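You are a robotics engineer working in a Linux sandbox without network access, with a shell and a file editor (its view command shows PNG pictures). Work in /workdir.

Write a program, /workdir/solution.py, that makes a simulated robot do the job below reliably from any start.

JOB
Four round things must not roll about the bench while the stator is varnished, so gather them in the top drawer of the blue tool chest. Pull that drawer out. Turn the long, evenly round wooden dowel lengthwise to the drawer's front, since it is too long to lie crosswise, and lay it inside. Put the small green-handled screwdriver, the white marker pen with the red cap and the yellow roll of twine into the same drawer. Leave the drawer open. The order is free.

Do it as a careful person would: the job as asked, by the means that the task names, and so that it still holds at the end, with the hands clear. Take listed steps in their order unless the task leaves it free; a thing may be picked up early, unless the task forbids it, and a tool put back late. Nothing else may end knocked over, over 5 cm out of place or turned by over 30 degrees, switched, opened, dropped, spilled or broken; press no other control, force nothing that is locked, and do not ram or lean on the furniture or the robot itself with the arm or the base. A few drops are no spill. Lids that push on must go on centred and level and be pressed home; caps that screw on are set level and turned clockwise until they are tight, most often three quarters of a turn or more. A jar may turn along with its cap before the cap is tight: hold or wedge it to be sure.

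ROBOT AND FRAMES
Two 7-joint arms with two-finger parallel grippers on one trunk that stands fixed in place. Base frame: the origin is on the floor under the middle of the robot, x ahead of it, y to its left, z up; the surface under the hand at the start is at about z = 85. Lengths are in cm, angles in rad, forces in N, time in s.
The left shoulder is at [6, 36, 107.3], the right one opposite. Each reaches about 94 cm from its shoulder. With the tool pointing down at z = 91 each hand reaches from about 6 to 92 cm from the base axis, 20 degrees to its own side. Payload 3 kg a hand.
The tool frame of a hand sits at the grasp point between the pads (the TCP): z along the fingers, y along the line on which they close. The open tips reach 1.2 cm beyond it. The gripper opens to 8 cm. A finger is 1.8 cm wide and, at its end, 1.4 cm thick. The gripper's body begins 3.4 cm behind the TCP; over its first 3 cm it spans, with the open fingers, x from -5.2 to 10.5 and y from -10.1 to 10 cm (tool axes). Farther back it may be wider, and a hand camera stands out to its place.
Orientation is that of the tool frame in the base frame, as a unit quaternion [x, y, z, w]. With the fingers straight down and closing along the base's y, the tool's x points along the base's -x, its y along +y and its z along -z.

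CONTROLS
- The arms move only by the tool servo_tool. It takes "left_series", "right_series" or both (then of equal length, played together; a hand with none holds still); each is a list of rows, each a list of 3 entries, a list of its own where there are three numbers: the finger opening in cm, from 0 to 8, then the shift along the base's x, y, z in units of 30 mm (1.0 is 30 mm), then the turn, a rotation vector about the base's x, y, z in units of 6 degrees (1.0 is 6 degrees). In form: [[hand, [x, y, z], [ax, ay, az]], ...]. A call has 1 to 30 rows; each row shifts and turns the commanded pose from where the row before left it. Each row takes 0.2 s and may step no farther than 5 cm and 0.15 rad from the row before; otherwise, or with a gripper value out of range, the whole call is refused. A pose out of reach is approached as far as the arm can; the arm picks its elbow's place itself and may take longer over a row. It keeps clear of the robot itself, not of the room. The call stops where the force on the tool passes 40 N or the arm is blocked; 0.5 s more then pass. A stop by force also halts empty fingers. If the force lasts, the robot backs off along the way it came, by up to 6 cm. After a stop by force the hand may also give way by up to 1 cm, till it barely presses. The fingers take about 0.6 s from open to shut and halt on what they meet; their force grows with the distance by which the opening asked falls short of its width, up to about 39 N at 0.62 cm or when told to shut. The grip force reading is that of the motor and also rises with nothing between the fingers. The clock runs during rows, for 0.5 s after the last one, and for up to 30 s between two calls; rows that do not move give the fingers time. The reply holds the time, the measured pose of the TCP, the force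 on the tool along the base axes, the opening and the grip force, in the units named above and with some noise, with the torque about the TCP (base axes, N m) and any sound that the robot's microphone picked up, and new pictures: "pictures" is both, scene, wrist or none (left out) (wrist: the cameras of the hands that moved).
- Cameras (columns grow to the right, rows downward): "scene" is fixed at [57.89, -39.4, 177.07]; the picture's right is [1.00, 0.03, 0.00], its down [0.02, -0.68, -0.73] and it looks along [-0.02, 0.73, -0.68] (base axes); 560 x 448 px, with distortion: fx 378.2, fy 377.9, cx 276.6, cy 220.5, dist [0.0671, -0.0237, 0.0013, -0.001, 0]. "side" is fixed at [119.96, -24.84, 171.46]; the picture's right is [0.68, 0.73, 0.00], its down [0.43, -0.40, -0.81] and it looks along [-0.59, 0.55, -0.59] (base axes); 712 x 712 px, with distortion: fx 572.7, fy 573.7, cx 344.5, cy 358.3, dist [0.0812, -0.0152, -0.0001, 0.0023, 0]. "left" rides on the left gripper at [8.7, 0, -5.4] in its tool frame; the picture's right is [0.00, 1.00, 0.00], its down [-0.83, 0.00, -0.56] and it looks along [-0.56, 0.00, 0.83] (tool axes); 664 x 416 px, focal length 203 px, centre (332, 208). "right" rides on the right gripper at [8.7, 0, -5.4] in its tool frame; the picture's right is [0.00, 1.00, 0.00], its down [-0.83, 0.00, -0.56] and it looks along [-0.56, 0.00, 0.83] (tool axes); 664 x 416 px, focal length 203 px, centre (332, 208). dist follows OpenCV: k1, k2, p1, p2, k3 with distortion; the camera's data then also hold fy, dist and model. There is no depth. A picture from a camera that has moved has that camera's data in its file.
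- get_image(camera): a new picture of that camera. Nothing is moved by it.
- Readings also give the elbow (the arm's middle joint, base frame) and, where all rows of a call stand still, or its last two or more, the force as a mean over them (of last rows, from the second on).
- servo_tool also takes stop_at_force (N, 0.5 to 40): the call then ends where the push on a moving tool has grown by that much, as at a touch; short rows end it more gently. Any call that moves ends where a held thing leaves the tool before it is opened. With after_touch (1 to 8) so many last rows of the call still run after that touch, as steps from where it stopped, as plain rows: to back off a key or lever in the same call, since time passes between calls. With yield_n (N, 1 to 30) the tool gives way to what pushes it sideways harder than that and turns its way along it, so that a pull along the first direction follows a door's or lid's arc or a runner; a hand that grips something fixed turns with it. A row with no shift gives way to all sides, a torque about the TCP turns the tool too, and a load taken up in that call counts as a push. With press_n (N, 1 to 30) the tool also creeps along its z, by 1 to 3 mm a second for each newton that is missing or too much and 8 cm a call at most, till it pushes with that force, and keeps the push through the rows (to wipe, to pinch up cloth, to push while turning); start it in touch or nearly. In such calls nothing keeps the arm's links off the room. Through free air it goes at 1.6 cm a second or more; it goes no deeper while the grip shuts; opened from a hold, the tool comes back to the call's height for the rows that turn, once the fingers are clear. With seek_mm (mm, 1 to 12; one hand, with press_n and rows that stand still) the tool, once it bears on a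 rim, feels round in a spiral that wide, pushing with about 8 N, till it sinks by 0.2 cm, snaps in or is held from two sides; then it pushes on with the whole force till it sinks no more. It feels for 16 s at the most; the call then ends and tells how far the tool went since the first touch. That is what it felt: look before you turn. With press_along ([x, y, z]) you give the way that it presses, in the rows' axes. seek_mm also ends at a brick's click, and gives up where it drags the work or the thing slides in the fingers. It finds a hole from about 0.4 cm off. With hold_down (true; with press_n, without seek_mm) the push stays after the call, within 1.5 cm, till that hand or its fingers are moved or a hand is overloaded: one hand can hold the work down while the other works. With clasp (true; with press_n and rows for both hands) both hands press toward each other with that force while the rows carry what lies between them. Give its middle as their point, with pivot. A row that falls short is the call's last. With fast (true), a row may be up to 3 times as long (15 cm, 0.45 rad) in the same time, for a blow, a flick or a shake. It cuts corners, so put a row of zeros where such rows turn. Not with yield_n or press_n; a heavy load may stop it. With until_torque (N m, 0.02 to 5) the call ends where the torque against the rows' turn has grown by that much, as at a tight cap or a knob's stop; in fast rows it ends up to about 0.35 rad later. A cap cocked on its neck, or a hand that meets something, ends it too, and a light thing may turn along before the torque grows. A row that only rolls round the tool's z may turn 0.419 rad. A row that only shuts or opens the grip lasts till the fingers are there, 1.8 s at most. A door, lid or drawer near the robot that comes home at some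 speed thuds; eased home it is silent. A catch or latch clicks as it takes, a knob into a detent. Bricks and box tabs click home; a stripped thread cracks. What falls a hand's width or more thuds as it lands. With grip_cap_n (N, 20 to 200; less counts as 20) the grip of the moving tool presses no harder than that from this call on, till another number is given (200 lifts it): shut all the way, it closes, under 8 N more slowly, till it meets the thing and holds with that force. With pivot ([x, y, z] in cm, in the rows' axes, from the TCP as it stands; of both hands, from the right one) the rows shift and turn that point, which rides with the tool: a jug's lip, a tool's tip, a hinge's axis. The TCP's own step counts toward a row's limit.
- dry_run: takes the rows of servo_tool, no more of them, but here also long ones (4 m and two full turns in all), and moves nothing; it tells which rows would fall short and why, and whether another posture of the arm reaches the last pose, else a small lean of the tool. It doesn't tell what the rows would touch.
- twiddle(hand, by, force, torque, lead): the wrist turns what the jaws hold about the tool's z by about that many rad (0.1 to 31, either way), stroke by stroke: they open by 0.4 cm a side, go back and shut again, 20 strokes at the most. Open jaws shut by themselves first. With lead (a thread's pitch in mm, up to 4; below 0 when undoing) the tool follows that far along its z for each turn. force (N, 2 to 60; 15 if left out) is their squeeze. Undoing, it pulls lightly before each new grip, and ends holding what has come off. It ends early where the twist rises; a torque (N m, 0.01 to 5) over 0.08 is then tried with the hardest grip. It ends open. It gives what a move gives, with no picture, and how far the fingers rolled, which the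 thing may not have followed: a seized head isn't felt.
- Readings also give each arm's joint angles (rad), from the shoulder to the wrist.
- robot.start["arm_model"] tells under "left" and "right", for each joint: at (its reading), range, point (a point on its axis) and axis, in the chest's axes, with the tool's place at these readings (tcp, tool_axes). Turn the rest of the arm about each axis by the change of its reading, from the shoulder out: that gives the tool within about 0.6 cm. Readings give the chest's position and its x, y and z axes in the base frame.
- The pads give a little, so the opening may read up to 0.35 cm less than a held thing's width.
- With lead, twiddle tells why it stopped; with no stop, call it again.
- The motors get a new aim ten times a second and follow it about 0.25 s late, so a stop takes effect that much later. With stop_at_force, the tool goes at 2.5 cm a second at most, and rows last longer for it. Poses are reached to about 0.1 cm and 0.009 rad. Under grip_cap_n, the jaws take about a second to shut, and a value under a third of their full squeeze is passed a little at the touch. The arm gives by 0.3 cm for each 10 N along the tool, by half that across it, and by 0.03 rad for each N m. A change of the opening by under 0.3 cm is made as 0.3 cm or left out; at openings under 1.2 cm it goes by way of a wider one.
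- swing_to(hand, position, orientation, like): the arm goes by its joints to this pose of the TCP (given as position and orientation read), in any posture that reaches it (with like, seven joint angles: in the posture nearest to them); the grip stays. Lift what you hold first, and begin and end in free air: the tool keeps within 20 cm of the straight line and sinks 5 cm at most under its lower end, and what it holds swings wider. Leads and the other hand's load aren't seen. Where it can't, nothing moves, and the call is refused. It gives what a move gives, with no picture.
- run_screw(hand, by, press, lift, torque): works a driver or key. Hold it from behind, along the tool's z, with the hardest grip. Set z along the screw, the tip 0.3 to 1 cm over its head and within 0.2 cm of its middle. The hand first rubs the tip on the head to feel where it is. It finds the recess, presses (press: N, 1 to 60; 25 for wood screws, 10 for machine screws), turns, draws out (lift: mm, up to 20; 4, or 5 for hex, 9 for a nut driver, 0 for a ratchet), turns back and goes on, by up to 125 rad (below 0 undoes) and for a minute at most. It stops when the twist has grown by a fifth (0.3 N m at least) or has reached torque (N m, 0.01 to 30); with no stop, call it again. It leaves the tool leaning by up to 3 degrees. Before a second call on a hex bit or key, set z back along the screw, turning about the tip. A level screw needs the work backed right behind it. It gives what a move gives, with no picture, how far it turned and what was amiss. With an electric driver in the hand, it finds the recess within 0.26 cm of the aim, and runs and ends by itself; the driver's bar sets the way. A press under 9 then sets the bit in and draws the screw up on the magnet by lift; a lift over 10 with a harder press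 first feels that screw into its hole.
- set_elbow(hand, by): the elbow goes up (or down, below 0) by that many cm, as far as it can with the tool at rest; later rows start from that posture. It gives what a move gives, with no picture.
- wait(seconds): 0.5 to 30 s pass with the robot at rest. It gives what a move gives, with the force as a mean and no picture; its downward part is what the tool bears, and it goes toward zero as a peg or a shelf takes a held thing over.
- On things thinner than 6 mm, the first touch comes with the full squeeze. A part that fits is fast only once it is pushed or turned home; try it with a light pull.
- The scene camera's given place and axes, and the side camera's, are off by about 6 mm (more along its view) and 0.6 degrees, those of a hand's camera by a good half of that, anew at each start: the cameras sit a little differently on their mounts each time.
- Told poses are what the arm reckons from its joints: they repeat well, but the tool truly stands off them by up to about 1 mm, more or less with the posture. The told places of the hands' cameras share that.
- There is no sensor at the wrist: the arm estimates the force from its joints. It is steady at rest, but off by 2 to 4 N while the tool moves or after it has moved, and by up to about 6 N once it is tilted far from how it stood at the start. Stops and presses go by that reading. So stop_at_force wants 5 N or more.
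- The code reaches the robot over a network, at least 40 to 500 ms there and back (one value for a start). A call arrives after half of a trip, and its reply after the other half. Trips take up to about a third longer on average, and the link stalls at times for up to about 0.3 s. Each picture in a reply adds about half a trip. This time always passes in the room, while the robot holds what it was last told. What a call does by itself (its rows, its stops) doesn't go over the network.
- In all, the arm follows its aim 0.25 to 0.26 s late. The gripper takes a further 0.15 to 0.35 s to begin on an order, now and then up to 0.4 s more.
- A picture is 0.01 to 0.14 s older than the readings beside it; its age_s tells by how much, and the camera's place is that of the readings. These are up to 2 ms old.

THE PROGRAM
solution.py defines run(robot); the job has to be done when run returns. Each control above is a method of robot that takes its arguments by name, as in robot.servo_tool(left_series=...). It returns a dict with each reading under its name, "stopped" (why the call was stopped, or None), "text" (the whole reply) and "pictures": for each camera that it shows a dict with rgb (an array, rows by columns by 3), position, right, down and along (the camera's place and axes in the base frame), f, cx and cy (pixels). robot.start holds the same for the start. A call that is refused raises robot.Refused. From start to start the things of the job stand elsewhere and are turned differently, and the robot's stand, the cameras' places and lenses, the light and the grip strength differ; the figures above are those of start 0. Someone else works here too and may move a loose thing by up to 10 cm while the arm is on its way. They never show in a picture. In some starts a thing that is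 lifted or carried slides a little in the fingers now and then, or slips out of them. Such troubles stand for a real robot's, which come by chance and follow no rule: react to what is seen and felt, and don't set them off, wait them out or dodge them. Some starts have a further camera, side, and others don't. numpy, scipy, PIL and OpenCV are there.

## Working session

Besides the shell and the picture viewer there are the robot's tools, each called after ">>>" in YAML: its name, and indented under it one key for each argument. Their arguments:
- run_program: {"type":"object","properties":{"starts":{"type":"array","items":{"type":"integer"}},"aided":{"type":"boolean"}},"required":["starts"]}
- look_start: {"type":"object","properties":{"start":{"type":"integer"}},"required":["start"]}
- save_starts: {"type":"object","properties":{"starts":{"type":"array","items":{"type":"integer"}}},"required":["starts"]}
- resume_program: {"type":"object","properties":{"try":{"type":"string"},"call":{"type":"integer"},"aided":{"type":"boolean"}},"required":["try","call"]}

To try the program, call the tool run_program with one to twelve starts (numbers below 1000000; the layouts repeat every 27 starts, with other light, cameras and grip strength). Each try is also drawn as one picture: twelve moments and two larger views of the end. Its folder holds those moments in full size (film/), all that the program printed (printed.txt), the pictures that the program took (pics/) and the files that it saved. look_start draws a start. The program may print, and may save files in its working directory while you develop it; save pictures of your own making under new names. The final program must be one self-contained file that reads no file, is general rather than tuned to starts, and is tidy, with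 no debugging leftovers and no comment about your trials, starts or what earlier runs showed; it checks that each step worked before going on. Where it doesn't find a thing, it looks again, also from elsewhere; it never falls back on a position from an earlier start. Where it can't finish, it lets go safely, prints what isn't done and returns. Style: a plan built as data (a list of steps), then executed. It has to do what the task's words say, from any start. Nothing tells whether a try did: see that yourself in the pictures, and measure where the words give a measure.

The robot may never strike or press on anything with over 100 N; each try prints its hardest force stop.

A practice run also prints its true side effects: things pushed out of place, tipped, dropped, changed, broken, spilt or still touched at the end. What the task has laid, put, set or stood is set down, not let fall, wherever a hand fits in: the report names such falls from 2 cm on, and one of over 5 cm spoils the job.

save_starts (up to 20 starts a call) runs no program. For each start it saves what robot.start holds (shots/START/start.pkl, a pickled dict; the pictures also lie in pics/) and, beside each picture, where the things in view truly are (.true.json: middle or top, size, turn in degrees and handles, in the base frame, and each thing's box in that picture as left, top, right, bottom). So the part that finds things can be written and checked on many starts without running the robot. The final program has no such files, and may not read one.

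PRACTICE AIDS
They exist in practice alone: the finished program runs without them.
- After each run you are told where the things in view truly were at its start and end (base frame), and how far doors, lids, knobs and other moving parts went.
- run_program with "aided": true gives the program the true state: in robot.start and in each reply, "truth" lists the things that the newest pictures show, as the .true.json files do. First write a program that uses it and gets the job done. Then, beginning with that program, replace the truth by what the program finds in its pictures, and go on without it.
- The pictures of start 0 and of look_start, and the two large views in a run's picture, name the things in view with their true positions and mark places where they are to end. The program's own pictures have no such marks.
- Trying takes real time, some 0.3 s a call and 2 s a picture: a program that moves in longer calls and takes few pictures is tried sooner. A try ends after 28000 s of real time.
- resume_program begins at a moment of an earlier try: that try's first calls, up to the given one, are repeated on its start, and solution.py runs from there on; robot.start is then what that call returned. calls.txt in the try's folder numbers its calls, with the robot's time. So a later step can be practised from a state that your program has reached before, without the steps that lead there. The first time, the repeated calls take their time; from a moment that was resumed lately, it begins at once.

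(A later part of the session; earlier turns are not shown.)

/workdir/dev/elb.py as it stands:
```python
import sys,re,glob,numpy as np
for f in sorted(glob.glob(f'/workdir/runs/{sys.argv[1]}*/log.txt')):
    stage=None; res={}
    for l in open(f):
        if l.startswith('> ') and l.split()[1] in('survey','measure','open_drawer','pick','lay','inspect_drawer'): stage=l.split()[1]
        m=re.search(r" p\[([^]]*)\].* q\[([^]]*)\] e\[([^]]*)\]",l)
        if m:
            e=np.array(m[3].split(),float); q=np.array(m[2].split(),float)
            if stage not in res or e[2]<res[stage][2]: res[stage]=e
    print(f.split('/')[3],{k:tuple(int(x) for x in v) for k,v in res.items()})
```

>>> run_program:
  starts: [16,18,19,23,25,26,1019,1021,1030,1046,1052,1057]
  aided: true

```text
start 16: the program ran to its end; ended at 409 s after 162 calls; force stops 0; side effects: none; picture: runs/011_start16/film.png
truly, at the start (base frame, cm): top tool chest drawer middle [69.9, 68.2, 108.0], slid to 0.0 (shut 0.0, open 17.5); wooden dowel middle [58.3, 31.5, 86.3], turned 58.0 degrees; small screwdriver middle [45.3, 7.1, 86.1], turned -30.0 degrees; marker pen middle [33.7, 26.3, 85.9], turned 63.0 degrees; lacing twine roll middle [61.9, 26.9, 87.7], turned -116.0 degrees; varnish tin middle [44.9, -4.4, 91.5], turned -90.0 degrees
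truly, at the end (base frame, cm): top tool chest drawer middle [60.8, 53.3, 108.0], slid to 17.5 (shut 0.0, open 17.5); wooden dowel middle [66.1, 50.4, 108.3], turned -32.0 degrees; top tool chest drawer inside top [63.7, 58.1, 107.0], turned -31.0 degrees; small screwdriver middle [49.1, 67.1, 108.0], turned 59.0 degrees; marker pen middle [51.9, 63.4, 107.9], turned -121.0 degrees; lacing twine roll middle [58.0, 61.7, 109.7], turned -20.0 degrees
truly, parts that move: top tool chest drawer slides from 0 (shut) to 175 (open) mm: 0 at the start, 0 to 175 on the way, 175 at the end; second tool chest drawer slides from 0 (shut) to 175 (open) mm: 0 at the start, 0 to 0 on the way, 0 at the end; third tool chest drawer slides from 0 (shut) to 175 (open) mm: 0 at the start, 0 to 0 on the way, 0 at the end; diagonal pliers handle turns from 0 (shut) to 32 (open) degrees: 0 at the start, 0 to 0 on the way, 0 at the end; varnish brush bristles turns from -40 (shut) to 40 (open) degrees: 0.1 at the start, 0.1 to 0.1 on the way, 0.1 at the end; bottom tool chest drawer slides from 0 (shut) to 175 (open) mm: 0 at the start, 0 to 0 on the way, 0 at the end; black steel box lid turns from 0 (shut) to 110 (open) degrees: -0 at the start, -0 to -0 on the way, -0 at the end

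start 18: the program ran to its end; ended at 428 s after 162 calls; force stops 0; side effects: none; picture: runs/011_start18/film.png
truly, at the start (base frame, cm): top tool chest drawer middle [69.9, 73.2, 108.0], slid to 0.0 (shut 0.0, open 17.5); wooden dowel middle [58.3, 36.5, 86.3], turned 58.0 degrees; small screwdriver middle [48.1, 13.8, 86.1], turned 176.0 degrees; marker pen middle [36.6, 32.5, 85.9], turned -170.0 degrees; lacing twine roll middle [61.9, 31.9, 87.7], turned -116.0 degrees; varnish tin middle [44.9, 0.6, 91.5], turned -90.0 degrees
truly, at the end (base frame, cm): top tool chest drawer middle [60.8, 58.3, 108.0], slid to 17.5 (shut 0.0, open 17.5); wooden dowel middle [66.2, 55.3, 108.3], turned -31.0 degrees; top tool chest drawer inside top [63.7, 63.1, 107.0], turned -31.0 degrees; small screwdriver middle [49.9, 71.6, 108.0], turned 58.0 degrees; marker pen middle [53.0, 66.9, 107.9], turned 59.0 degrees; lacing twine roll middle [60.0, 65.9, 109.7], turned -31.0 degrees
truly, parts that move: top tool chest drawer slides from 0 (shut) to 175 (open) mm: 0 at the start, 0 to 175 on the way, 175 at the end; second tool chest drawer slides from 0 (shut) to 175 (open) mm: 0 at the start, 0 to 0 on the way, 0 at the end; diagonal pliers handle turns from 0 (shut) to 32 (open) degrees: 0 at the start, 0 to 0 on the way, 0 at the end; varnish brush bristles turns from -40 (shut) to 40 (open) degrees: 0.1 at the start, 0.1 to 0.1 on the way, 0.1 at the end; third tool chest drawer slides from 0 (shut) to 175 (open) mm: 0 at the start, 0 to 0 on the way, 0 at the end; bottom tool chest drawer slides from 0 (shut) to 175 (open) mm: 0 at the start, 0 to 0 on the way, 0 at the end; black steel box lid turns from 0 (shut) to 110 (open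) degrees: -0 at the start, -0 to -0 on the way, -0 at the end

start 19: the program ran to its end; ended at 447 s after 186 calls; force stops 0; side effects: none; picture: runs/011_start19/film.png
truly, at the start (base frame, cm): top tool chest drawer middle [74.9, 68.2, 108.0], slid to 0.0 (shut 0.0, open 17.5); wooden dowel middle [63.3, 31.5, 86.3], turned 58.0 degrees; small screwdriver middle [63.3, 8.7, 86.1], turned 104.0 degrees; marker pen middle [37.8, 26.8, 85.9], turned -88.0 degrees; lacing twine roll middle [66.9, 26.9, 87.7], turned -116.0 degrees
truly, at the end (base frame, cm): top tool chest drawer middle [65.8, 53.3, 108.0], slid to 17.5 (shut 0.0, open 17.5); wooden dowel middle [71.6, 50.5, 108.3], turned -30.0 degrees; top tool chest drawer inside top [68.7, 58.1, 107.0], turned -31.0 degrees; small screwdriver middle [54.0, 67.3, 108.0], turned 59.0 degrees; marker pen middle [56.9, 63.1, 108.0], turned 59.0 degrees; lacing twine roll middle [63.8, 61.8, 109.7], turned -31.0 degrees
truly, parts that move: top tool chest drawer slides from 0 (shut) to 175 (open) mm: 0 at the start, 0 to 175 on the way, 175 at the end; second tool chest drawer slides from 0 (shut) to 175 (open) mm: 0 at the start, 0 to 0 on the way, 0 at the end; varnish brush bristles turns from -40 (shut) to 40 (open) degrees: 0.1 at the start, 0.1 to 0.1 on the way, 0.1 at the end; diagonal pliers handle turns from 0 (shut) to 32 (open) degrees: 0 at the start, 0 to 0 on the way, 0 at the end; third tool chest drawer slides from 0 (shut) to 175 (open) mm: 0 at the start, 0 to 0 on the way, 0 at the end; bottom tool chest drawer slides from 0 (shut) to 175 (open) mm: 0 at the start, 0 to 0 on the way, 0 at the end; black steel box lid turns from 0 (shut) to 110 (open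) degrees: -0 at the start, -0 to -0 on the way, -0 at the end
Trouble: the marker pen is no longer where it was seen
Trouble: the left arm was stopped: stopped in row 9 (left hand): the held thing left the tool; the commanded pose is now the measured one

start 23: the program ran to its end; ended at 563 s after 210 calls; force stops 0; side effects: none; picture: runs/011_start23/film.png
truly, at the start (base frame, cm): top tool chest drawer middle [69.8, 68.2, 108.0], slid to 0.0 (shut 0.0, open 17.5); wooden dowel middle [58.2, 31.5, 86.3], turned 58.0 degrees; small screwdriver middle [48.0, 13.3, 86.1], turned -18.0 degrees; marker pen middle [37.8, 26.6, 85.9], turned 29.0 degrees; lacing twine roll middle [61.9, 26.9, 87.7], turned -116.0 degrees
truly, at the end (base frame, cm): top tool chest drawer middle [60.8, 53.3, 108.0], slid to 17.5 (shut 0.0, open 17.5); wooden dowel middle [66.2, 50.2, 108.3], turned -32.0 degrees; top tool chest drawer inside top [63.7, 58.1, 107.0], turned -31.0 degrees; small screwdriver middle [49.1, 66.8, 108.0], turned 59.0 degrees; marker pen middle [52.2, 62.6, 107.9], turned -121.0 degrees; lacing twine roll middle [58.9, 61.5, 109.7], turned -30.0 degrees
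truly, parts that move: top tool chest drawer slides from 0 (shut) to 175 (open) mm: 0 at the start, 0 to 175 on the way, 175 at the end; second tool chest drawer slides from 0 (shut) to 175 (open) mm: 0 at the start, 0 to 0 on the way, 0 at the end; third tool chest drawer slides from 0 (shut) to 175 (open) mm: 0 at the start, 0 to 0 on the way, 0 at the end; diagonal pliers handle turns from 0 (shut) to 32 (open) degrees: 0 at the start, 0 to 0 on the way, 0 at the end; varnish brush bristles turns from -40 (shut) to 40 (open) degrees: 0.1 at the start, 0.1 to 0.1 on the way, 0.1 at the end; bottom tool chest drawer slides from 0 (shut) to 175 (open) mm: 0 at the start, 0 to 0 on the way, 0 at the end; black steel box lid turns from 0 (shut) to 110 (open) degrees: -0 at the start, -0 to -0 on the way, -0 at the end
Trouble: there is no free place to put the wooden dowel down

start 25: the program ran to its end; ended at 457 s after 173 calls; force stops 0; side effects: none; picture: runs/011_start25/film.png
truly, at the start (base frame, cm): top tool chest drawer middle [69.8, 68.2, 108.0], slid to 0.0 (shut 0.0, open 17.5); wooden dowel middle [58.2, 31.5, 86.3], turned 58.0 degrees; small screwdriver middle [54.5, 10.7, 86.1], turned -59.0 degrees; marker pen middle [37.4, 17.6, 85.9], turned -164.0 degrees; lacing twine roll middle [61.9, 26.9, 87.7], turned -116.0 degrees
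truly, at the end (base frame, cm): top tool chest drawer middle [60.8, 53.3, 108.0], slid to 17.5 (shut 0.0, open 17.5); wooden dowel middle [66.0, 50.1, 108.3], turned 149.0 degrees; top tool chest drawer inside top [63.7, 58.1, 107.0], turned -31.0 degrees; small screwdriver middle [49.9, 66.4, 108.0], turned 58.0 degrees; marker pen middle [52.8, 61.7, 107.9], turned -121.0 degrees; lacing twine roll middle [59.5, 61.1, 109.7], turned -31.0 degrees
truly, parts that move: top tool chest drawer slides from 0 (shut) to 175 (open) mm: 0 at the start, 0 to 175 on the way, 175 at the end; second tool chest drawer slides from 0 (shut) to 175 (open) mm: 0 at the start, 0 to 0 on the way, 0 at the end; third tool chest drawer slides from 0 (shut) to 175 (open) mm: 0 at the start, 0 to 0 on the way, 0 at the end; diagonal pliers handle turns from 0 (shut) to 32 (open) degrees: 0 at the start, 0 to 0 on the way, 0 at the end; varnish brush bristles turns from -40 (shut) to 40 (open) degrees: 0.1 at the start, 0.1 to 0.1 on the way, 0.1 at the end; bottom tool chest drawer slides from 0 (shut) to 175 (open) mm: 0 at the start, 0 to 0 on the way, 0 at the end; black steel box lid turns from 0 (shut) to 110 (open) degrees: -0 at the start, -0 to -0 on the way, -0 at the end
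Trouble: the fingers met something beside the wooden dowel

start 26: the program ran to its end; ended at 472 s after 178 calls; force stops 0; side effects: none; picture: runs/011_start26/film.png
truly, at the start (base frame, cm): top tool chest drawer middle [69.9, 73.2, 108.0], slid to 0.0 (shut 0.0, open 17.5); wooden dowel middle [58.3, 36.5, 86.3], turned 58.0 degrees; small screwdriver middle [41.3, 13.3, 86.1], turned -29.0 degrees; marker pen middle [35.9, 26.3, 85.9], turned -155.0 degrees; lacing twine roll middle [61.9, 31.9, 87.7], turned -116.0 degrees; varnish tin middle [44.9, 0.6, 91.5], turned -90.0 degrees
truly, at the end (base frame, cm): top tool chest drawer middle [60.8, 58.3, 108.0], slid to 17.5 (shut 0.0, open 17.5); wooden dowel middle [66.5, 55.5, 108.3], turned -31.0 degrees; top tool chest drawer inside top [63.7, 63.1, 107.0], turned -31.0 degrees; small screwdriver middle [49.0, 71.7, 108.0], turned 59.0 degrees; marker pen middle [51.7, 67.6, 107.9], turned 59.0 degrees; lacing twine roll middle [58.0, 66.5, 109.7], turned -21.0 degrees
truly, parts that move: top tool chest drawer slides from 0 (shut) to 175 (open) mm: 0 at the start, 0 to 175 on the way, 175 at the end; second tool chest drawer slides from 0 (shut) to 175 (open) mm: 0 at the start, 0 to 0 on the way, 0 at the end; diagonal pliers handle turns from 0 (shut) to 32 (open) degrees: 0 at the start, 0 to 0 on the way, 0 at the end; varnish brush bristles turns from -40 (shut) to 40 (open) degrees: 0.1 at the start, 0.1 to 0.1 on the way, 0.1 at the end; third tool chest drawer slides from 0 (shut) to 175 (open) mm: 0 at the start, 0 to 0 on the way, 0 at the end; bottom tool chest drawer slides from 0 (shut) to 175 (open) mm: 0 at the start, 0 to 0 on the way, 0 at the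 end; black steel box lid turns from 0 (shut) to 110 (open) degrees: -0 at the start, -0 to -0 on the way, -0 at the end
Trouble: the left arm was stopped: stopped in row 8 (left hand): the held thing left the tool; the commanded pose is now the measured one

start 1019: the program ran to its end; ended at 370 s after 161 calls; force stops 0; side effects: none; picture: runs/011_start1019/film.png
truly, at the start (base frame, cm): top tool chest drawer middle [69.8, 68.2, 108.0], slid to 0.0 (shut 0.0, open 17.5); wooden dowel middle [58.2, 31.5, 86.3], turned 58.0 degrees; small screwdriver middle [37.5, 21.7, 86.1], turned -116.0 degrees; marker pen middle [54.3, 12.7, 85.9], turned -60.0 degrees; lacing twine roll middle [61.9, 26.9, 87.7], turned -116.0 degrees
truly, at the end (base frame, cm): top tool chest drawer middle [60.8, 53.3, 108.0], slid to 17.5 (shut 0.0, open 17.5); wooden dowel middle [66.2, 50.2, 108.3], turned -31.0 degrees; top tool chest drawer inside top [63.7, 58.1, 107.0], turned -31.0 degrees; small screwdriver middle [49.1, 66.9, 108.0], turned 59.0 degrees; marker pen middle [52.5, 62.2, 107.9], turned 59.0 degrees; lacing twine roll middle [59.3, 61.1, 109.7], turned -32.0 degrees
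truly, parts that move: top tool chest drawer slides from 0 (shut) to 175 (open) mm: 0 at the start, 0 to 175 on the way, 175 at the end; second tool chest drawer slides from 0 (shut) to 175 (open) mm: 0 at the start, 0 to 0 on the way, 0 at the end; third tool chest drawer slides from 0 (shut) to 175 (open) mm: 0 at the start, 0 to 0 on the way, 0 at the end; diagonal pliers handle turns from 0 (shut) to 32 (open) degrees: 0 at the start, 0 to 0 on the way, 0 at the end; varnish brush bristles turns from -40 (shut) to 40 (open) degrees: 0.1 at the start, 0.1 to 0.1 on the way, 0.1 at the end; bottom tool chest drawer slides from 0 (shut) to 175 (open) mm: 0 at the start, 0 to 0 on the way, 0 at the end; black steel box lid turns from 0 (shut) to 110 (open) degrees: -0 at the start, -0 to -0 on the way, -0 at the end

start 1021: the program ran to its end; ended at 413 s after 160 calls; force stops 0; side effects: none; picture: runs/011_start1021/film.png
truly, at the start (base frame, cm): top tool chest drawer middle [74.9, 68.2, 108.0], slid to 0.0 (shut 0.0, open 17.5); wooden dowel middle [63.3, 31.5, 86.3], turned 58.0 degrees; small screwdriver middle [44.3, 22.0, 86.1], turned 102.0 degrees; marker pen middle [62.5, 14.3, 85.9], turned -26.0 degrees; lacing twine roll middle [66.9, 26.9, 87.7], turned -116.0 degrees
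truly, at the end (base frame, cm): top tool chest drawer middle [65.8, 53.2, 108.0], slid to 17.5 (shut 0.0, open 17.5); wooden dowel middle [71.2, 50.4, 108.3], turned -31.0 degrees; top tool chest drawer inside top [68.7, 58.1, 107.0], turned -31.0 degrees; small screwdriver middle [54.9, 66.5, 108.0], turned 58.0 degrees; marker pen middle [57.9, 62.1, 107.9], turned 59.0 degrees; lacing twine roll middle [64.3, 61.2, 109.7], turned -31.0 degrees
truly, parts that move: top tool chest drawer slides from 0 (shut) to 175 (open) mm: 0 at the start, 0 to 175 on the way, 175 at the end; second tool chest drawer slides from 0 (shut) to 175 (open) mm: 0 at the start, 0 to 0 on the way, 0 at the end; varnish brush bristles turns from -40 (shut) to 40 (open) degrees: 0.1 at the start, 0.1 to 0.1 on the way, 0.1 at the end; diagonal pliers handle turns from 0 (shut) to 32 (open) degrees: 0 at the start, 0 to 0 on the way, 0 at the end; third tool chest drawer slides from 0 (shut) to 175 (open) mm: 0 at the start, 0 to 0 on the way, 0 at the end; bottom tool chest drawer slides from 0 (shut) to 175 (open) mm: 0 at the start, 0 to 0 on the way, 0 at the end; black steel box lid turns from 0 (shut) to 110 (open) degrees: -0 at the start, -0 to -0 on the way, -0 at the end

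start 1030: the program ran to its end; ended at 450 s after 173 calls; force stops 0; side effects: none; picture: runs/011_start1030/film.png
truly, at the start (base frame, cm): top tool chest drawer middle [74.9, 73.2, 108.0], slid to 0.0 (shut 0.0, open 17.5); wooden dowel middle [63.3, 36.5, 86.3], turned 58.0 degrees; small screwdriver middle [49.2, 14.8, 86.1], turned 49.0 degrees; marker pen middle [42.1, 34.2, 85.9], turned 68.0 degrees; lacing twine roll middle [66.9, 31.9, 87.7], turned -116.0 degrees; varnish tin middle [49.9, 0.6, 91.5], turned -90.0 degrees
truly, at the end (base frame, cm): top tool chest drawer middle [65.8, 58.3, 108.0], slid to 17.5 (shut 0.0, open 17.5); wooden dowel middle [69.9, 56.6, 108.3], turned -31.0 degrees; top tool chest drawer inside top [68.7, 63.1, 107.0], turned -31.0 degrees; small screwdriver middle [54.5, 71.9, 108.0], turned 58.0 degrees; marker pen middle [57.0, 67.4, 107.9], turned -121.0 degrees; lacing twine roll middle [63.7, 66.7, 109.7], turned -31.0 degrees
truly, parts that move: top tool chest drawer slides from 0 (shut) to 175 (open) mm: 0 at the start, 0 to 175 on the way, 175 at the end; varnish brush bristles turns from -40 (shut) to 40 (open) degrees: 0.1 at the start, 0.1 to 0.1 on the way, 0.1 at the end; diagonal pliers handle turns from 0 (shut) to 32 (open) degrees: 0 at the start, 0 to 0 on the way, 0 at the end; second tool chest drawer slides from 0 (shut) to 175 (open) mm: 0 at the start, 0 to 0 on the way, 0 at the end; third tool chest drawer slides from 0 (shut) to 175 (open) mm: 0 at the start, 0 to 0 on the way, 0 at the end; bottom tool chest drawer slides from 0 (shut) to 175 (open) mm: 0 at the start, 0 to 0 on the way, 0 at the end; black steel box lid turns from 0 (shut) to 110 (open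) degrees: -0 at the start, -0 to -0 on the way, -0 at the end

start 1046: the program ran to its end; ended at 429 s after 161 calls; force stops 0; side effects: none; picture: runs/011_start1046/film.png
truly, at the start (base frame, cm): top tool chest drawer middle [69.9, 68.2, 108.0], slid to 0.0 (shut 0.0, open 17.5); wooden dowel middle [58.3, 31.5, 86.3], turned 58.0 degrees; small screwdriver middle [37.5, 21.7, 86.1], turned -116.0 degrees; marker pen middle [54.3, 12.7, 85.9], turned -60.0 degrees; lacing twine roll middle [61.9, 26.9, 87.7], turned -116.0 degrees; varnish tin middle [44.9, -4.4, 91.5], turned -90.0 degrees
truly, at the end (base frame, cm): top tool chest drawer middle [60.8, 53.3, 108.0], slid to 17.5 (shut 0.0, open 17.5); wooden dowel middle [66.1, 50.1, 108.3], turned 148.0 degrees; top tool chest drawer inside top [63.7, 58.1, 107.0], turned -31.0 degrees; small screwdriver middle [50.0, 66.0, 108.0], turned 58.0 degrees; marker pen middle [53.2, 61.5, 107.9], turned 59.0 degrees; lacing twine roll middle [60.2, 60.3, 109.7], turned -32.0 degrees
truly, parts that move: top tool chest drawer slides from 0 (shut) to 175 (open) mm: 0 at the start, 0 to 175 on the way, 175 at the end; second tool chest drawer slides from 0 (shut) to 175 (open) mm: 0 at the start, 0 to 0 on the way, 0 at the end; third tool chest drawer slides from 0 (shut) to 175 (open) mm: 0 at the start, 0 to 0 on the way, 0 at the end; diagonal pliers handle turns from 0 (shut) to 32 (open) degrees: 0 at the start, 0 to 0 on the way, 0 at the end; varnish brush bristles turns from -40 (shut) to 40 (open) degrees: 0.1 at the start, 0.1 to 0.1 on the way, 0.1 at the end; bottom tool chest drawer slides from 0 (shut) to 175 (open) mm: 0 at the start, 0 to 0 on the way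, 0 at the end; black steel box lid turns from 0 (shut) to 110 (open) degrees: -0 at the start, -0 to -0 on the way, -0 at the end

start 1052: the program ran to its end; ended at 408 s after 173 calls; force stops 0; side effects: none; picture: runs/011_start1052/film.png
truly, at the start (base frame, cm): top tool chest drawer middle [69.8, 73.2, 108.0], slid to 0.0 (shut 0.0, open 17.5); wooden dowel middle [58.2, 36.5, 86.3], turned 58.0 degrees; small screwdriver middle [41.3, 13.4, 86.1], turned -29.0 degrees; marker pen middle [35.9, 26.3, 85.9], turned -155.0 degrees; lacing twine roll middle [61.9, 31.9, 87.7], turned -116.0 degrees
truly, at the end (base frame, cm): top tool chest drawer middle [60.8, 58.3, 108.0], slid to 17.5 (shut 0.0, open 17.5); wooden dowel middle [66.1, 55.5, 108.3], turned -31.0 degrees; top tool chest drawer inside top [63.7, 63.1, 107.0], turned -31.0 degrees; small screwdriver middle [49.0, 71.9, 108.0], turned 59.0 degrees; marker pen middle [51.9, 67.3, 107.9], turned -121.0 degrees; lacing twine roll middle [58.6, 66.5, 109.7], turned -31.0 degrees
truly, parts that move: top tool chest drawer slides from 0 (shut) to 175 (open) mm: 0 at the start, 0 to 175 on the way, 175 at the end; second tool chest drawer slides from 0 (shut) to 175 (open) mm: 0 at the start, 0 to 0 on the way, 0 at the end; diagonal pliers handle turns from 0 (shut) to 32 (open) degrees: 0 at the start, 0 to 0 on the way, 0 at the end; varnish brush bristles turns from -40 (shut) to 40 (open) degrees: 0.1 at the start, 0.1 to 0.1 on the way, 0.1 at the end; third tool chest drawer slides from 0 (shut) to 175 (open) mm: 0 at the start, 0 to 0 on the way, 0 at the end; bottom tool chest drawer slides from 0 (shut) to 175 (open) mm: 0 at the start, 0 to 0 on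 the way, 0 at the end; black steel box lid turns from 0 (shut) to 110 (open) degrees: -0 at the start, -0 to -0 on the way, -0 at the end
Trouble: the fingers missed the marker pen

start 1057: the program ran to its end; ended at 424 s after 172 calls; force stops 0; side effects: none; picture: runs/011_start1057/film.png
truly, at the start (base frame, cm): top tool chest drawer middle [74.9, 73.2, 108.0], slid to 0.0 (shut 0.0, open 17.5); wooden dowel middle [63.3, 36.5, 86.3], turned 58.0 degrees; small screwdriver middle [49.2, 14.8, 86.1], turned 49.0 degrees; marker pen middle [42.1, 34.2, 85.9], turned 68.0 degrees; lacing twine roll middle [66.9, 31.9, 87.7], turned -116.0 degrees
truly, at the end (base frame, cm): top tool chest drawer middle [65.8, 58.3, 108.0], slid to 17.5 (shut 0.0, open 17.5); wooden dowel middle [70.3, 55.6, 108.3], turned -31.0 degrees; top tool chest drawer inside top [68.7, 63.1, 107.0], turned -31.0 degrees; small screwdriver middle [54.1, 72.0, 108.0], turned 69.0 degrees; marker pen middle [57.7, 67.0, 107.9], turned 59.0 degrees; lacing twine roll middle [64.5, 65.8, 109.7], turned -32.0 degrees
truly, parts that move: top tool chest drawer slides from 0 (shut) to 175 (open) mm: 0 at the start, 0 to 175 on the way, 175 at the end; varnish brush bristles turns from -40 (shut) to 40 (open) degrees: 0.1 at the start, 0.1 to 0.1 on the way, 0.1 at the end; diagonal pliers handle turns from 0 (shut) to 32 (open) degrees: 0 at the start, 0 to 0 on the way, 0 at the end; second tool chest drawer slides from 0 (shut) to 175 (open) mm: 0 at the start, 0 to 0 on the way, 0 at the end; third tool chest drawer slides from 0 (shut) to 175 (open) mm: 0 at the start, 0 to 0 on the way, 0 at the end; bottom tool chest drawer slides from 0 (shut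) to 175 (open) mm: 0 at the start, 0 to 0 on the way, 0 at the end; black steel box lid turns from 0 (shut) to 110 (open) degrees: -0 at the start, -0 to -0 on the way, -0 at the end
```

```bash
cd /workdir/runs && for s in 19 26; do echo == $s; n=$(grep -n "held thing left" 011_start$s/log.txt | head -1 | cut -d: -f1); sed -n "$((n-14)),$((n+30))p" 011_start$s/log.txt | grep -v "pic k\|^> look_at\|f0.[0-2][0-9] err" | sed 's/ q\[[^]]*\]//; s/stopped in row/row/' | cut -c1-190; done
```

```text
== 19
< find_thing marker [44.79 26.97 85.93] yaw-88 f0.81 err(-0.1 0.1 -0.1 1) [0.4s]
  place cost 0.00 at [  7.87 -12.3   22.93] ang -180 n3 [0.0s]
  place cost 0.05 at [  7.87 -12.3   22.93] ang 0 n3 [0.1s]
< grasp Grasp(t0.3 way-1 p0 r0 k0 play3.0 run7) [0.2s]
> hover (marker [44.79 26.97 85.93] yaw-88 f0.81 err(-0.1 0.1 -0.1 1))
  #95 t221 n10  p[ 44.84  26.72 119.98][45.09 -3.67 34.98] F[ 1. -0. -0.] gap4.80/0 e[ -1.  39. 139.] 
  #96 set_elbow t222 [44.82, 26.75, 119.97] gap 4.8 [ 0.3 -0.5 -0.1  2.2 -0.   1.4 -1.3] [ -1.  39. 139.] 
  #97 t233 n27 {'stop_': 12} p[44.85 26.58 93.32][45.21 -3.59  8.32] F[ 2.  0. -1.] gap4.80/0 e[  8.  36. 140.] 
< refine ['refine_lying', 'hover'] marker [44.71 26.89 85.93] yaw-89 f0.88 err(0.0 0.0 -0.1 0) moved 0.15 
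  #99 t237 n18 {'stop_': 6.0} p[44.69 26.72 86.49][45.17 -3.8   1.49] F[ 1. -0.  0.] gap4.80/0 e[ 14.  34. 139.] 
  #100 t239 n3  p[44.68 26.72 86.48][45.18 -3.81  1.48] F[ 1. -0. -0.] gap1.58/31 e[ 14.  34. 139.] 
> leave ()
  #101 t240 n4  p[44.75 26.69 93.45][45.16 -3.73  8.45] F[ 2. -1. -2.] gap1.58/31 e[  8.  36. 140.] 
  #102 t243 n9  p[ 44.66  26.65 109.96][45.25 -3.79 24.96] F[ 1. -0. -1.] gap0.00/23 e[ -1.  39. 139.] row 9 (left hand): the held thing left the tool; the commanded pose is now the measured
! leave: the left arm was stopped: row 9 (left hand): the held thing left the tool; the commanded pose is now the measured one
! pick: the left arm was stopped: row 9 (left hand): the held thing left the tool; the commanded pose is now the measured one
! stow: the left arm was stopped: row 9 (left hand): the held thing left the tool; the commanded pose is now the measured one
> recover ()
  #103 wait t244 [44.67, 26.65, 109.96] gap 0.0 [ 0.3 -0.5 -0.1  2.5 -0.   1.1 -1.3] [ -1.  39. 139.] 
> leave ()
  #104 t245 n1  p[ 44.67  26.65 109.96][45.24 -3.78 24.96] F[ 1.  0. -1.] gap0.00/23 e[ -1.  39. 139.] 
  #105 t247 n6  p[ 44.75  26.63 119.98][45.22 -3.7  34.98] F[ 2. -1. -1.] gap0.00/23 e[ -2.  39. 139.] 
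> inspect_drawer ()
  #106 t252 n19  p[ 55.55  62.44 124.97][  9.   -13.04  39.97] F[ 0.  0. -0.] gap8.01/0 e[ 14.  40. 139.] 
  #108 t253 n4  p[ 67.3   55.02 123.97][ 9.25  0.85 38.97] F[ 2.  0. -0.] gap8.01/0 e[ 23.  40. 135.] 
< measure_drawer chest [71.37 63.37 85.  ] 238.76 drawn 17.80 f0.52 err [0.24 0.49 0.  ] [0.1s]
< find_thing screwd [ 54.02  67.4  108.05] yaw59 f0.98 err(0.1 0.0 0.0 -0) [0.6s]
> stow ()
> pick (marker pen)
> sight (marker pen)
> sight_near (marker pen)
  #110 t258 n10  p[ 40.76  27.59 119.94][46.46 -7.61 34.94] F[ 1.  0. -2.] gap8.01/0 e[ -6.  38. 138.] 
< find_thing marker [44.46 27.02 85.93] yaw-88 f0.84 err(-0.1 0.1 -0.1 0) [0.4s]
  place cost 0.00 at [  7.87 -12.3   22.93] ang -180 n3 [0.1s]
  place cost 0.03 at [  7.87 -12.3   22.93] ang 0 n3 [0.1s]
< grasp Grasp(t0.3 way-1 p0 r0 k0 play3.0 run7) [0.2s]
> hover (marker [44.46 27.02 85.93] yaw-88 f0.84 err(-0.1 0.1 -0.1 0))
== 26
> hover (marker [35.98 26.16 85.93] yaw-155 f0.80 err(-0.0 0.2 0.0 -0))
  #86 t221 n18  p[ 35.62  26.06 119.9 ][51.78 -4.52 34.9 ] F[ 0. -0. -2.] gap4.81/0 e[ -3.  54. 133.] 
  #87 set_elbow t222 [35.56, 26.02, 119.92] gap 4.81 [ 0.7 -0.8 -0.3  2.4 -0.2  1.5 -2.2] [ -6.  49. 135.] 
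  #88 t234 n27 {'stop_': 12} p[35.7  26.03 93.39][51.76 -4.43  8.39] F[-2. -0. -1.] gap4.81/0 e[  1.  45. 138.] 
< refine ['refine_lying', 'hover'] marker [35.92 26.   85.93] yaw-155 f0.79 err(0.1 0.3 0.0 -0) moved 0.17 
  #90 t239 n18 {'stop_': 6.0} p[35.77 25.94 86.46][51.8  -4.33  1.46] F[-1. -0. -0.] gap4.81/0 e[  8.  39. 140.] 
  #91 t241 n3  p[35.77 25.95 86.47][51.79 -4.33  1.47] F[-1.  0. -0.] gap1.59/38 e[  8.  39. 140.] 
> leave ()
  #92 t242 n4  p[35.74 25.94 93.41][51.82 -4.35  8.41] F[-1.  0. -3.] gap1.59/38 e[  1.  44. 138.] 
  #93 t245 n9  p[ 35.69  25.87 109.89][51.9  -4.36 24.89] F[-0.  0. -2.] gap1.59/39 e[ -6.  49. 135.] 
  #94 t247 n6  p[ 35.81  26.04 120.08][51.7  -4.35 35.08] F[ 0. -0. -2.] gap1.59/38 e[ -6.  49. 135.] 
  place cost 0.03 at [  7.9  -12.3   22.93] ang -180 n3 [0.0s]
> lay ()
  #95 t249 n30  p[ 38.52  33.05 120.05][44.3  -5.65 35.05] F[0. 0. 0.] gap0.00/30 e[ -8.  46. 135.] row 8 (left hand): the held thing left the tool; the commanded pose is now the measured on
! lay: the left arm was stopped: row 8 (left hand): the held thing left the tool; the commanded pose is now the measured one
! stow: the left arm was stopped: row 8 (left hand): the held thing left the tool; the commanded pose is now the measured one
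> recover ()
  #96 wait t251 [38.51, 33.05, 120.06] gap 0.0 [ 0.5 -0.8 -0.3  2.4 -0.2  1.5 -1.8] [ -8.  46. 135.] 
> leave ()
> inspect_drawer ()
  #97 t257 n23  p[ 50.46  67.06 124.96][  9.01 -13.02  39.96] F[-1. -1. -1.] gap7.97/0 e[ 11.  40. 139.] 
  TRUE moved marker pen [35.9 26.3 85.9] -> [38.  32.  85.9] -122.0
  #99 t260 n4  p[ 62.32  59.82 123.88][ 9.07  0.87 38.88] F[-1.  0. -2.] gap7.97/0 e[ 19.  40. 137.] 
< measure_drawer chest [66.27 68.04 85.  ] 238.86 drawn 17.75 f0.53 err [-0.09  0.4   0.  ] [0.1s]
< find_thing screwd [ 48.82  71.57 108.05] yaw59 f0.97 err(-0.2 0.1 0.0 -0) [0.7s]
> stow ()
> pick (marker pen)
> sight (marker pen)
> sight_near (marker pen)
  #101 t266 n10  p[ 34.61  33.37 119.99][46.04 -9.16 34.99] F[-0.  1. -1.] gap7.97/0 e[-13.  39. 134.] 
< find_thing marker [38.11 31.97 85.93] yaw-122 f0.84 err(-0.0 0.1 0.0 0) [0.4s]
  place cost 0.05 at [  7.9  -12.3   22.93] ang -180 n3 [0.1s]
  place cost 0.05 at [  7.9  -12.3   22.93] ang 0 n3 [0.0s]
  place cost 0.14 at [  7.9  -12.3   22.93] ang -180 n3 [0.1s]
  place cost 0.05 at [  7.9  -12.3   22.93] ang 0 n3 [0.0s]
  place cost 0.02 at [  7.9  -12.3   22.93] ang -180 n3 [0.0s]
  place cost 0.18 at [  7.9  -11.6   22.93] ang 0 n3 [0.1s]
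```

```bash
cd /workdir/dev && python elb.py 011 | cut -c1-220; grep -c "^> put_down" ../runs/011*/log.txt; grep -h "^< grasp" ../runs/011*/log.txt | cut -c9-60 | sed 's/ \[.*//' | sort | uniq -c | sort -rn
```

```text
011_start1019 {'survey': (17, 23, 135), 'measure': (16, 40, 138), 'open_drawer': (-3, 27, 137), 'inspect_drawer': (18, 39, 138), 'pick': (-10, 42, 135), 'lay': (20, 39, 137)}
011_start1021 {'survey': (20, 24, 134), 'measure': (21, 44, 135), 'open_drawer': (-1, 23, 136), 'inspect_drawer': (23, 40, 135), 'pick': (26, 27, 132), 'lay': (25, 39, 134)}
011_start1030 {'survey': (17, 23, 135), 'measure': (21, 43, 136), 'open_drawer': (-7, 26, 136), 'inspect_drawer': (23, 41, 135), 'pick': (27, 35, 133), 'lay': (24, 42, 134)}
011_start1046 {'survey': (17, 23, 135), 'measure': (18, 41, 137), 'open_drawer': (-5, 26, 136), 'inspect_drawer': (18, 39, 137), 'pick': (-10, 41, 135), 'lay': (21, 38, 136)}
011_start1052 {'survey': (17, 23, 135), 'measure': (17, 42, 137), 'open_drawer': (-7, 25, 135), 'inspect_drawer': (-10, 37, 136), 'pick': (-13, 42, 133), 'lay': (21, 40, 136)}
011_start1057 {'survey': (20, 24, 134), 'measure': (20, 44, 136), 'open_drawer': (22, 40, 136), 'inspect_drawer': (23, 41, 135), 'pick': (27, 36, 133), 'lay': (25, 42, 133)}
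011_start16 {'survey': (17, 23, 135), 'measure': (17, 40, 138), 'open_drawer': (-5, 24, 136), 'inspect_drawer': (-8, 40, 136), 'pick': (-15, 42, 131), 'lay': (20, 38, 137)}
011_start18 {'survey': (20, 24, 134), 'measure': (17, 45, 137), 'open_drawer': (-1, 19, 134), 'inspect_drawer': (-11, 35, 135), 'pick': (-14, 38, 133), 'lay': (21, 40, 136)}
011_start19 {'survey': (21, 25, 134), 'measure': (21, 46, 135), 'open_drawer': (21, 40, 136), 'inspect_drawer': (23, 41, 135), 'pick': (31, 27, 126), 'lay': (25, 40, 134)}
011_start23 {'survey': (19, 23, 134), 'measure': (15, 19, 133), 'open_drawer': (7, 20, 136), 'inspect_drawer': (18, 40, 138), 'pick': (-13, 37, 134), 'lay': (21, 36, 136)}
011_start25 {'survey': (19, 24, 134), 'measure': (18, 17, 131), 'open_drawer': (11, 20, 136), 'inspect_drawer': (17, 40, 138), 'pick': (-11, 37, 135), 'lay': (20, 37, 136)}
011_start26 {'survey': (20, 24, 134), 'measure': (18, 43, 137), 'open_drawer': (17, 38, 138), 'inspect_drawer': (19, 41, 137), 'pick': (-13, 40, 133), 'lay': (-8, 46, 135)}
../runs/011_start1019/log.txt:0
../runs/011_start1021/log.txt:0
../runs/011_start1030/log.txt:0
../runs/011_start1046/log.txt:0
../runs/011_start1052/log.txt:0
../runs/011_start1057/log.txt:0
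../runs/011_start16/log.txt:0
../runs/011_start18/log.txt:0
../runs/011_start19/log.txt:0
../runs/011_start23/log.txt:2
../runs/011_start25/log.txt:0
../runs/011_start26/log.txt:0
     13 Grasp(t0.0 way-1 p0 r0 k0 play3.0 run7)
      9 Grasp(t0.3 way-1 p0 r0 k0 play3.0 run7)
      9 Grasp(t-1.0 way-1 p0 r0 k0 play3.0 run7)
      7 Grasp(t-5.5 way-1 p0 r0 k0 play3.0 run7)
      4 Grasp(t0.3 way1 p0 r0 k0 play3.0 run7)
      3 Grasp(t1.0 way1 p0 r0 k0 play3.0 run7)
      2 Grasp(t0.0 way1 p0 r0 k0 play3.0 run7)
      2 Grasp(t-7.5 way1 p0 r0 k0 play3.0 run7)
      2 Grasp(t-5.5 way-1 p15 r0 k18 play3.0 run7)
      1 Grasp(t1.3 way-1 p15 r0 k0 play3.0 run7)
      1 Grasp(t-6.5 way-1 p0 r0 k0 play3.0 run7)
      1 Grasp(t-5.5 way-1 p15 r0 k0 play3.0 run7)
      1 Grasp(t-4.5 way-1 p0 r0 k0 play3.0 run7)
      1 Grasp(t-3.2 way-1 p0 r0 k0 play3.0 run7)
      1 Grasp(t-0.7 way1 p0 r0 k0 play3.0 run7)
```

```bash
cd /workdir/runs && show(){ sed -n "$2,$3p" $1/log.txt | grep -v "pic k\|^> look_at\|f0.[0-2][0-9] err\|place cost\|^> leave\|^> sight" | sed 's/ q\[[^]]*\]//; s/ e\[[^]]*\]//; s/stopped in row/row/; s/; the commanded.*//' | cut -c1-170; }
n=$(grep -n "^! bench_path" 011_start23/log.txt | head -1 | cut -d: -f1); echo == 23; show 011_start23 $((n-75)) $((n+12))
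n=$(grep -n "^! pick" 011_start25/log.txt | head -1 | cut -d: -f1); echo == 25; show 011_start25 $((n-30)) $((n+1)); grep -n "pic k" 011_start25/log.txt | awk -F: -v n=$n '$1<n' | tail -1
n=$(grep -n "^! pick" 011_start1052/log.txt | head -1 | cut -d: -f1); echo == 1052; show 011_start1052 $((n-22)) $((n+14))
```

```text
== 23
< refine ['refine_lying', 'hover'] wooden [58.41 31.86 86.38] yaw58 f0.84 err(0.4 0.0 0.1 -0) moved 0.48 
  #139 t362 n18 {'stop_': 6.0} p[58.18 31.42 86.41][31.27  9.41  1.41] F[1. 2. 1.] gap5.80/0 
  #140 t363 n3  p[58.18 31.42 86.43][31.27  9.41  1.43] F[1. 3. 1.] gap2.74/34 
  #141 t365 n4  p[58.17 31.5  93.4 ][31.21  9.36  8.4 ] F[-0.  1. -4.] gap2.74/34 
  #142 t366 n3  p[55.59 27.24 93.47][36.19  9.37  8.47] F[ 1.  3. -0.] gap2.74/34 
  #143 t368 n9  p[ 55.61  27.24 109.96][36.18  9.38 24.96] F[ 1.  2. -1.] gap2.74/34 
  #144 t370 n6  p[ 55.61  27.19 119.97][36.22  9.41 34.97] F[ 2.  2. -2.] gap2.74/34 
  no more places [0.3s]
< bench_path (P[56.95 35.82 86.41][28.14  6.07  1.41] z[ 0.  0. -1.] x-120, P[56.95 35.82 93.41][28.15  6.07  8.41] z[ 0.  0. -1.] x-120, P[52.74 28.9  93.41][36.25  6.07
> put_down ()
> lay ()
  #145 t374 n2  p[ 52.83  28.84 120.03][36.25  6.18 35.03] F[ 1.  1. -1.] gap2.74/34 
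  #146 set_elbow t375 [52.76, 28.87, 120.06] gap 2.74 [ 0.  -0.3  0.1  2.   0.   1.4  1.2] [  5.  35. 140.] 
  #147 t382 n30 {'stop_': 8} p[ 52.77  28.87 108.35][36.26  6.11 23.35] F[1. 1. 0.] gap2.74/35 
  #148 t388 n30 {'stop_': 8} p[52.77 28.91 96.63][36.22  6.09 11.63] F[1. 2. 0.] gap2.74/34 
  #149 t395 n30 {'stop_': 8} p[56.92 35.85 93.13][28.14  6.03  8.13] F[ 1.  1. -1.] gap2.74/34 
  #150 t398 n15 {'stop_': 8} p[56.94 35.8  87.27][28.17  6.08  2.27] F[0. 2. 0.] gap2.74/34 
  #151 t401 n20 {'stop_': 5} p[56.99 35.82 86.42][28.13  6.11  1.42] F[-0.  2.  1.] gap2.74/34 row 10 (left hand): TOUCH
  TRUE inhand k36 [-0.07  0.03  0.12] {'yaw': 61.0, 'tilt': 16, 'foot_top_z': [84.6, 88.0]}
  belief [-0.03  0.03  0.03]
  #153 t403 n3  p[57.   35.82 86.42][28.12  6.12  1.42] F[0. 2. 1.] gap3.53/0 
  #154 t404 n3  p[56.97 35.83 90.42][28.13  6.09  5.42] F[ 2.  2. -2.] gap3.53/0 
  #155 t408 n15  p[ 56.92  35.79 119.98][28.19  6.07 34.98] F[ 2.  2. -0.] gap3.53/0 
> pick (wooden dowel)
  #156 t410 n8  p[ 52.98  35.9  119.94][30.14  2.64 34.94] F[3. 2. 0.] gap7.99/0 
< find_thing wooden [57.07 35.87 86.38] yaw60 f0.85 err(0.0 -0.1 0.1 -0) [0.5s]
  no more places [0.2s]
  no more places [0.1s]
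  no more places [0.1s]
  no more places [0.2s]
  no more places [0.2s]
  no more places [0.2s]
  no more places [0.2s]
  no more places [0.1s]
  no more places [0.1s]
  no more places [0.2s]
  no more places [0.2s]
  no more places [0.1s]
  no more places [0.2s]
  no more places [0.2s]
< grasp Grasp(t0.0 way-1 p0 r0 k0 play3.0 run7) [4.4s]
> hover (wooden [57.07 35.87 86.38] yaw60 f0.85 err(0.0 -0.1 0.1 -0))
  #158 t418 n8  p[ 52.77  28.85 120.07][36.27  6.12 35.07] F[ 1.  3. -1.] gap5.80/0 
  #159 set_elbow t418 [52.81, 28.83, 120.06] gap 5.8 [-0.  -0.3  0.2  2.   0.   1.4  1.2] [  5.  34. 140.] 
  #160 t430 n30 {'stop_': 12} p[53.76 30.57 93.42][34.29  6.07  8.42] F[ 1.  1. -1.] gap5.80/0 
  #161 t434 n7 {'stop_': 12} p[56.99 36.04 93.36][27.94  6.    8.36] F[1. 1. 0.] gap5.80/0 
< refine ['refine_lying', 'hover'] wooden [57.25 36.36 86.38] yaw60 f0.86 err(0.5 0.0 0.1 0) moved 0.53 
  #163 t438 n18 {'stop_': 6.0} p[57.09 35.83 86.49][28.07  6.19  1.49] F[0. 1. 0.] gap5.80/0 
  #164 t440 n3  p[57.09 35.84 86.5 ][28.06  6.19  1.5 ] F[-1.  1.  3.] gap2.74/33 
  #165 t442 n4  p[56.91 35.95 93.37][28.06  5.97  8.37] F[ 1.  2. -1.] gap2.74/34 
  #166 t443 n5  p[52.8  28.88 93.42][36.23  6.13  8.42] F[ 1.  3. -2.] gap2.74/34 
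  #167 t446 n9  p[ 52.69  28.99 110.01][36.2   5.98 25.01] F[ 1.  2. -3.] gap2.74/34 
  #168 t447 n5  p[ 52.73  28.93 120.01][36.23  6.04 35.01] F[-0.  2. -2.] gap2.74/34 
  no more places [0.5s]
! bench_path: there is no free place to put the wooden dowel down
! stow: there is no free place to put the wooden dowel down
> recover ()
  #169 wait t452 [52.71, 28.91, 119.99] gap 2.74 [-0.  -0.3  0.2  2.   0.   1.4  1.2] [  5.  35. 140.] 
> put_down ()
> lay ()
  #170 t452 n1  p[ 52.87  28.99 119.92][36.1   6.13 34.92] F[-0.  2. -1.] gap2.74/34 
  #171 set_elbow t453 [52.86, 28.99, 120.01] gap 2.74 [-0.  -0.3  0.2  2.   0.   1.4  1.2] [  5.  35. 140.] 
  #172 t460 n30 {'stop_': 8} p[ 52.85  28.96 108.36][36.14  6.13 23.36] F[1. 3. 1.] gap2.74/34 
  #173 t467 n30 {'stop_': 8} p[52.84 29.   96.37][36.11  6.1  11.37] F[1. 2. 0.] gap2.74/34 
  #174 t473 n30 {'stop_': 8} p[57.01 35.9  92.76][28.05  6.09  7.76] F[ 1.  1. -1.] gap2.74/34 
  #175 t477 n15 {'stop_': 8} p[56.99 35.92 86.92][28.04  6.06  1.92] F[ 0.  2. -1.] gap2.74/34 
== 25
  no more places [0.2s]
  no more places [0.2s]
  no more places [0.2s]
  no more places [0.2s]
  no more places [0.2s]
  no more places [0.2s]
  no more places [0.2s]
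  no more places [0.2s]
  no more places [0.2s]
  no more places [0.2s]
  no more places [0.2s]
< grasp Grasp(t0.0 way-1 p0 r0 k0 play3.0 run7) [4.5s]
> hover (wooden [57.98 31.61 86.38] yaw58 f0.86 err(-0.0 0.2 0.1 0))
  #133 t351 n8  p[ 55.24  27.06 119.89][36.19  9.16 34.89] F[-0.  0. -1.] gap5.76/0 
  #134 set_elbow t352 [55.24, 27.07, 119.89] gap 5.76 [ 0.2 -0.2 -0.   2.  -0.   1.4  1.2] [  8.  36. 140.] 
  #135 t364 n30 {'stop_': 12} p[56.63 29.28 93.29][33.57  9.2   8.29] F[ 0. -0.  3.] gap5.76/0 
  #136 t366 n3 {'stop_': 12} p[57.95 31.63 93.38][30.87  9.11  8.38] F[ 1. -2. -2.] gap5.76/0 
< refine ['refine_lying', 'hover'] wooden [58.28 31.96 86.38] yaw58 f0.81 err(0.4 0.2 0.1 0) moved 0.47 
  #138 t369 n18 {'stop_': 6.0} p[58.06 31.55 91.41][30.89  9.24  6.41] F[1. 0. 2.] gap5.76/0 row 7 (left hand): TOUCH
! pick: the fingers met something beside the wooden dowel
! stow: the fingers met something beside the wooden dowel
260:  #137 pic k35
== 1052
  #84 t194 n12  p[ 32.17  27.55 119.97][52.41 -7.97 34.97] F[1. 2. 2.] gap8.01/0 
< find_thing marker [36.03 26.27 85.93] yaw-156 f0.78 err(-0.1 0.1 0.0 -1) [0.4s]
  no more places [1.3s]
< grasp Grasp(t0.3 way1 p0 r0 k0 play3.0 run7) [2.4s]
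> hover (marker [36.03 26.27 85.93] yaw-156 f0.78 err(-0.1 0.1 0.0 -1))
  #86 t199 n6  p[ 35.88  26.18 119.99][51.66 -4.09 34.99] F[-1.  1.  0.] gap4.80/0 
  #87 set_elbow t200 [35.87, 26.17, 119.98] gap 4.8 [ 0.1 -0.8  0.1  2.4  0.1  1.5  0.6] [-11.  37. 135.] 
  #88 t211 n27 {'stop_': 12} p[35.69 26.13 93.3 ][51.8  -4.23  8.3 ] F[-1.  0.  1.] gap4.80/0 
< refine ['refine_lying', 'hover'] marker [36.02 26.29 85.93] yaw-156 f0.79 err(-0.1 0.1 0.0 -1) moved 0.03 
  #90 t215 n18 {'stop_': 6.0} p[35.78 26.21 86.52][51.68 -4.19  1.52] F[1. 2. 3.] gap4.80/0 
  #91 t217 n3  p[35.78 26.21 86.53][51.68 -4.19  1.53] F[1. 2. 3.] gap0.00/17 
  #92 t219 n3  p[35.78 26.21 86.53][51.68 -4.19  1.53] F[1. 2. 3.] gap4.80/0 
! pick: the fingers missed the marker pen
! stow: the fingers missed the marker pen
> recover ()
  #93 wait t220 [35.78, 26.21, 86.53] gap 4.8 [ 0.1 -0.2  0.3  3.   0.2  0.4  0.6] [  6.  34. 140.] 
  #94 t222 n4  p[35.69 26.18 93.37][51.76 -4.25  8.37] F[ 1.  2. -2.] gap4.80/0 
  #95 t224 n9  p[ 35.74  26.19 110.02][51.72 -4.22 25.02] F[ 0.  2. -2.] gap4.80/0 
  #96 t226 n5  p[ 35.76  26.17 120.03][51.73 -4.19 35.03] F[ 1.  3. -0.] gap4.80/0 
> stow ()
> pick (marker pen)
  #97 t228 n6  p[ 32.25  27.48 119.95][52.43 -7.87 34.95] F[ 1.  1. -0.] gap7.98/0 
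  TRUE moved marker pen [35.9 26.3 85.9] -> [38.9 33.2 85.9] -159.0
```

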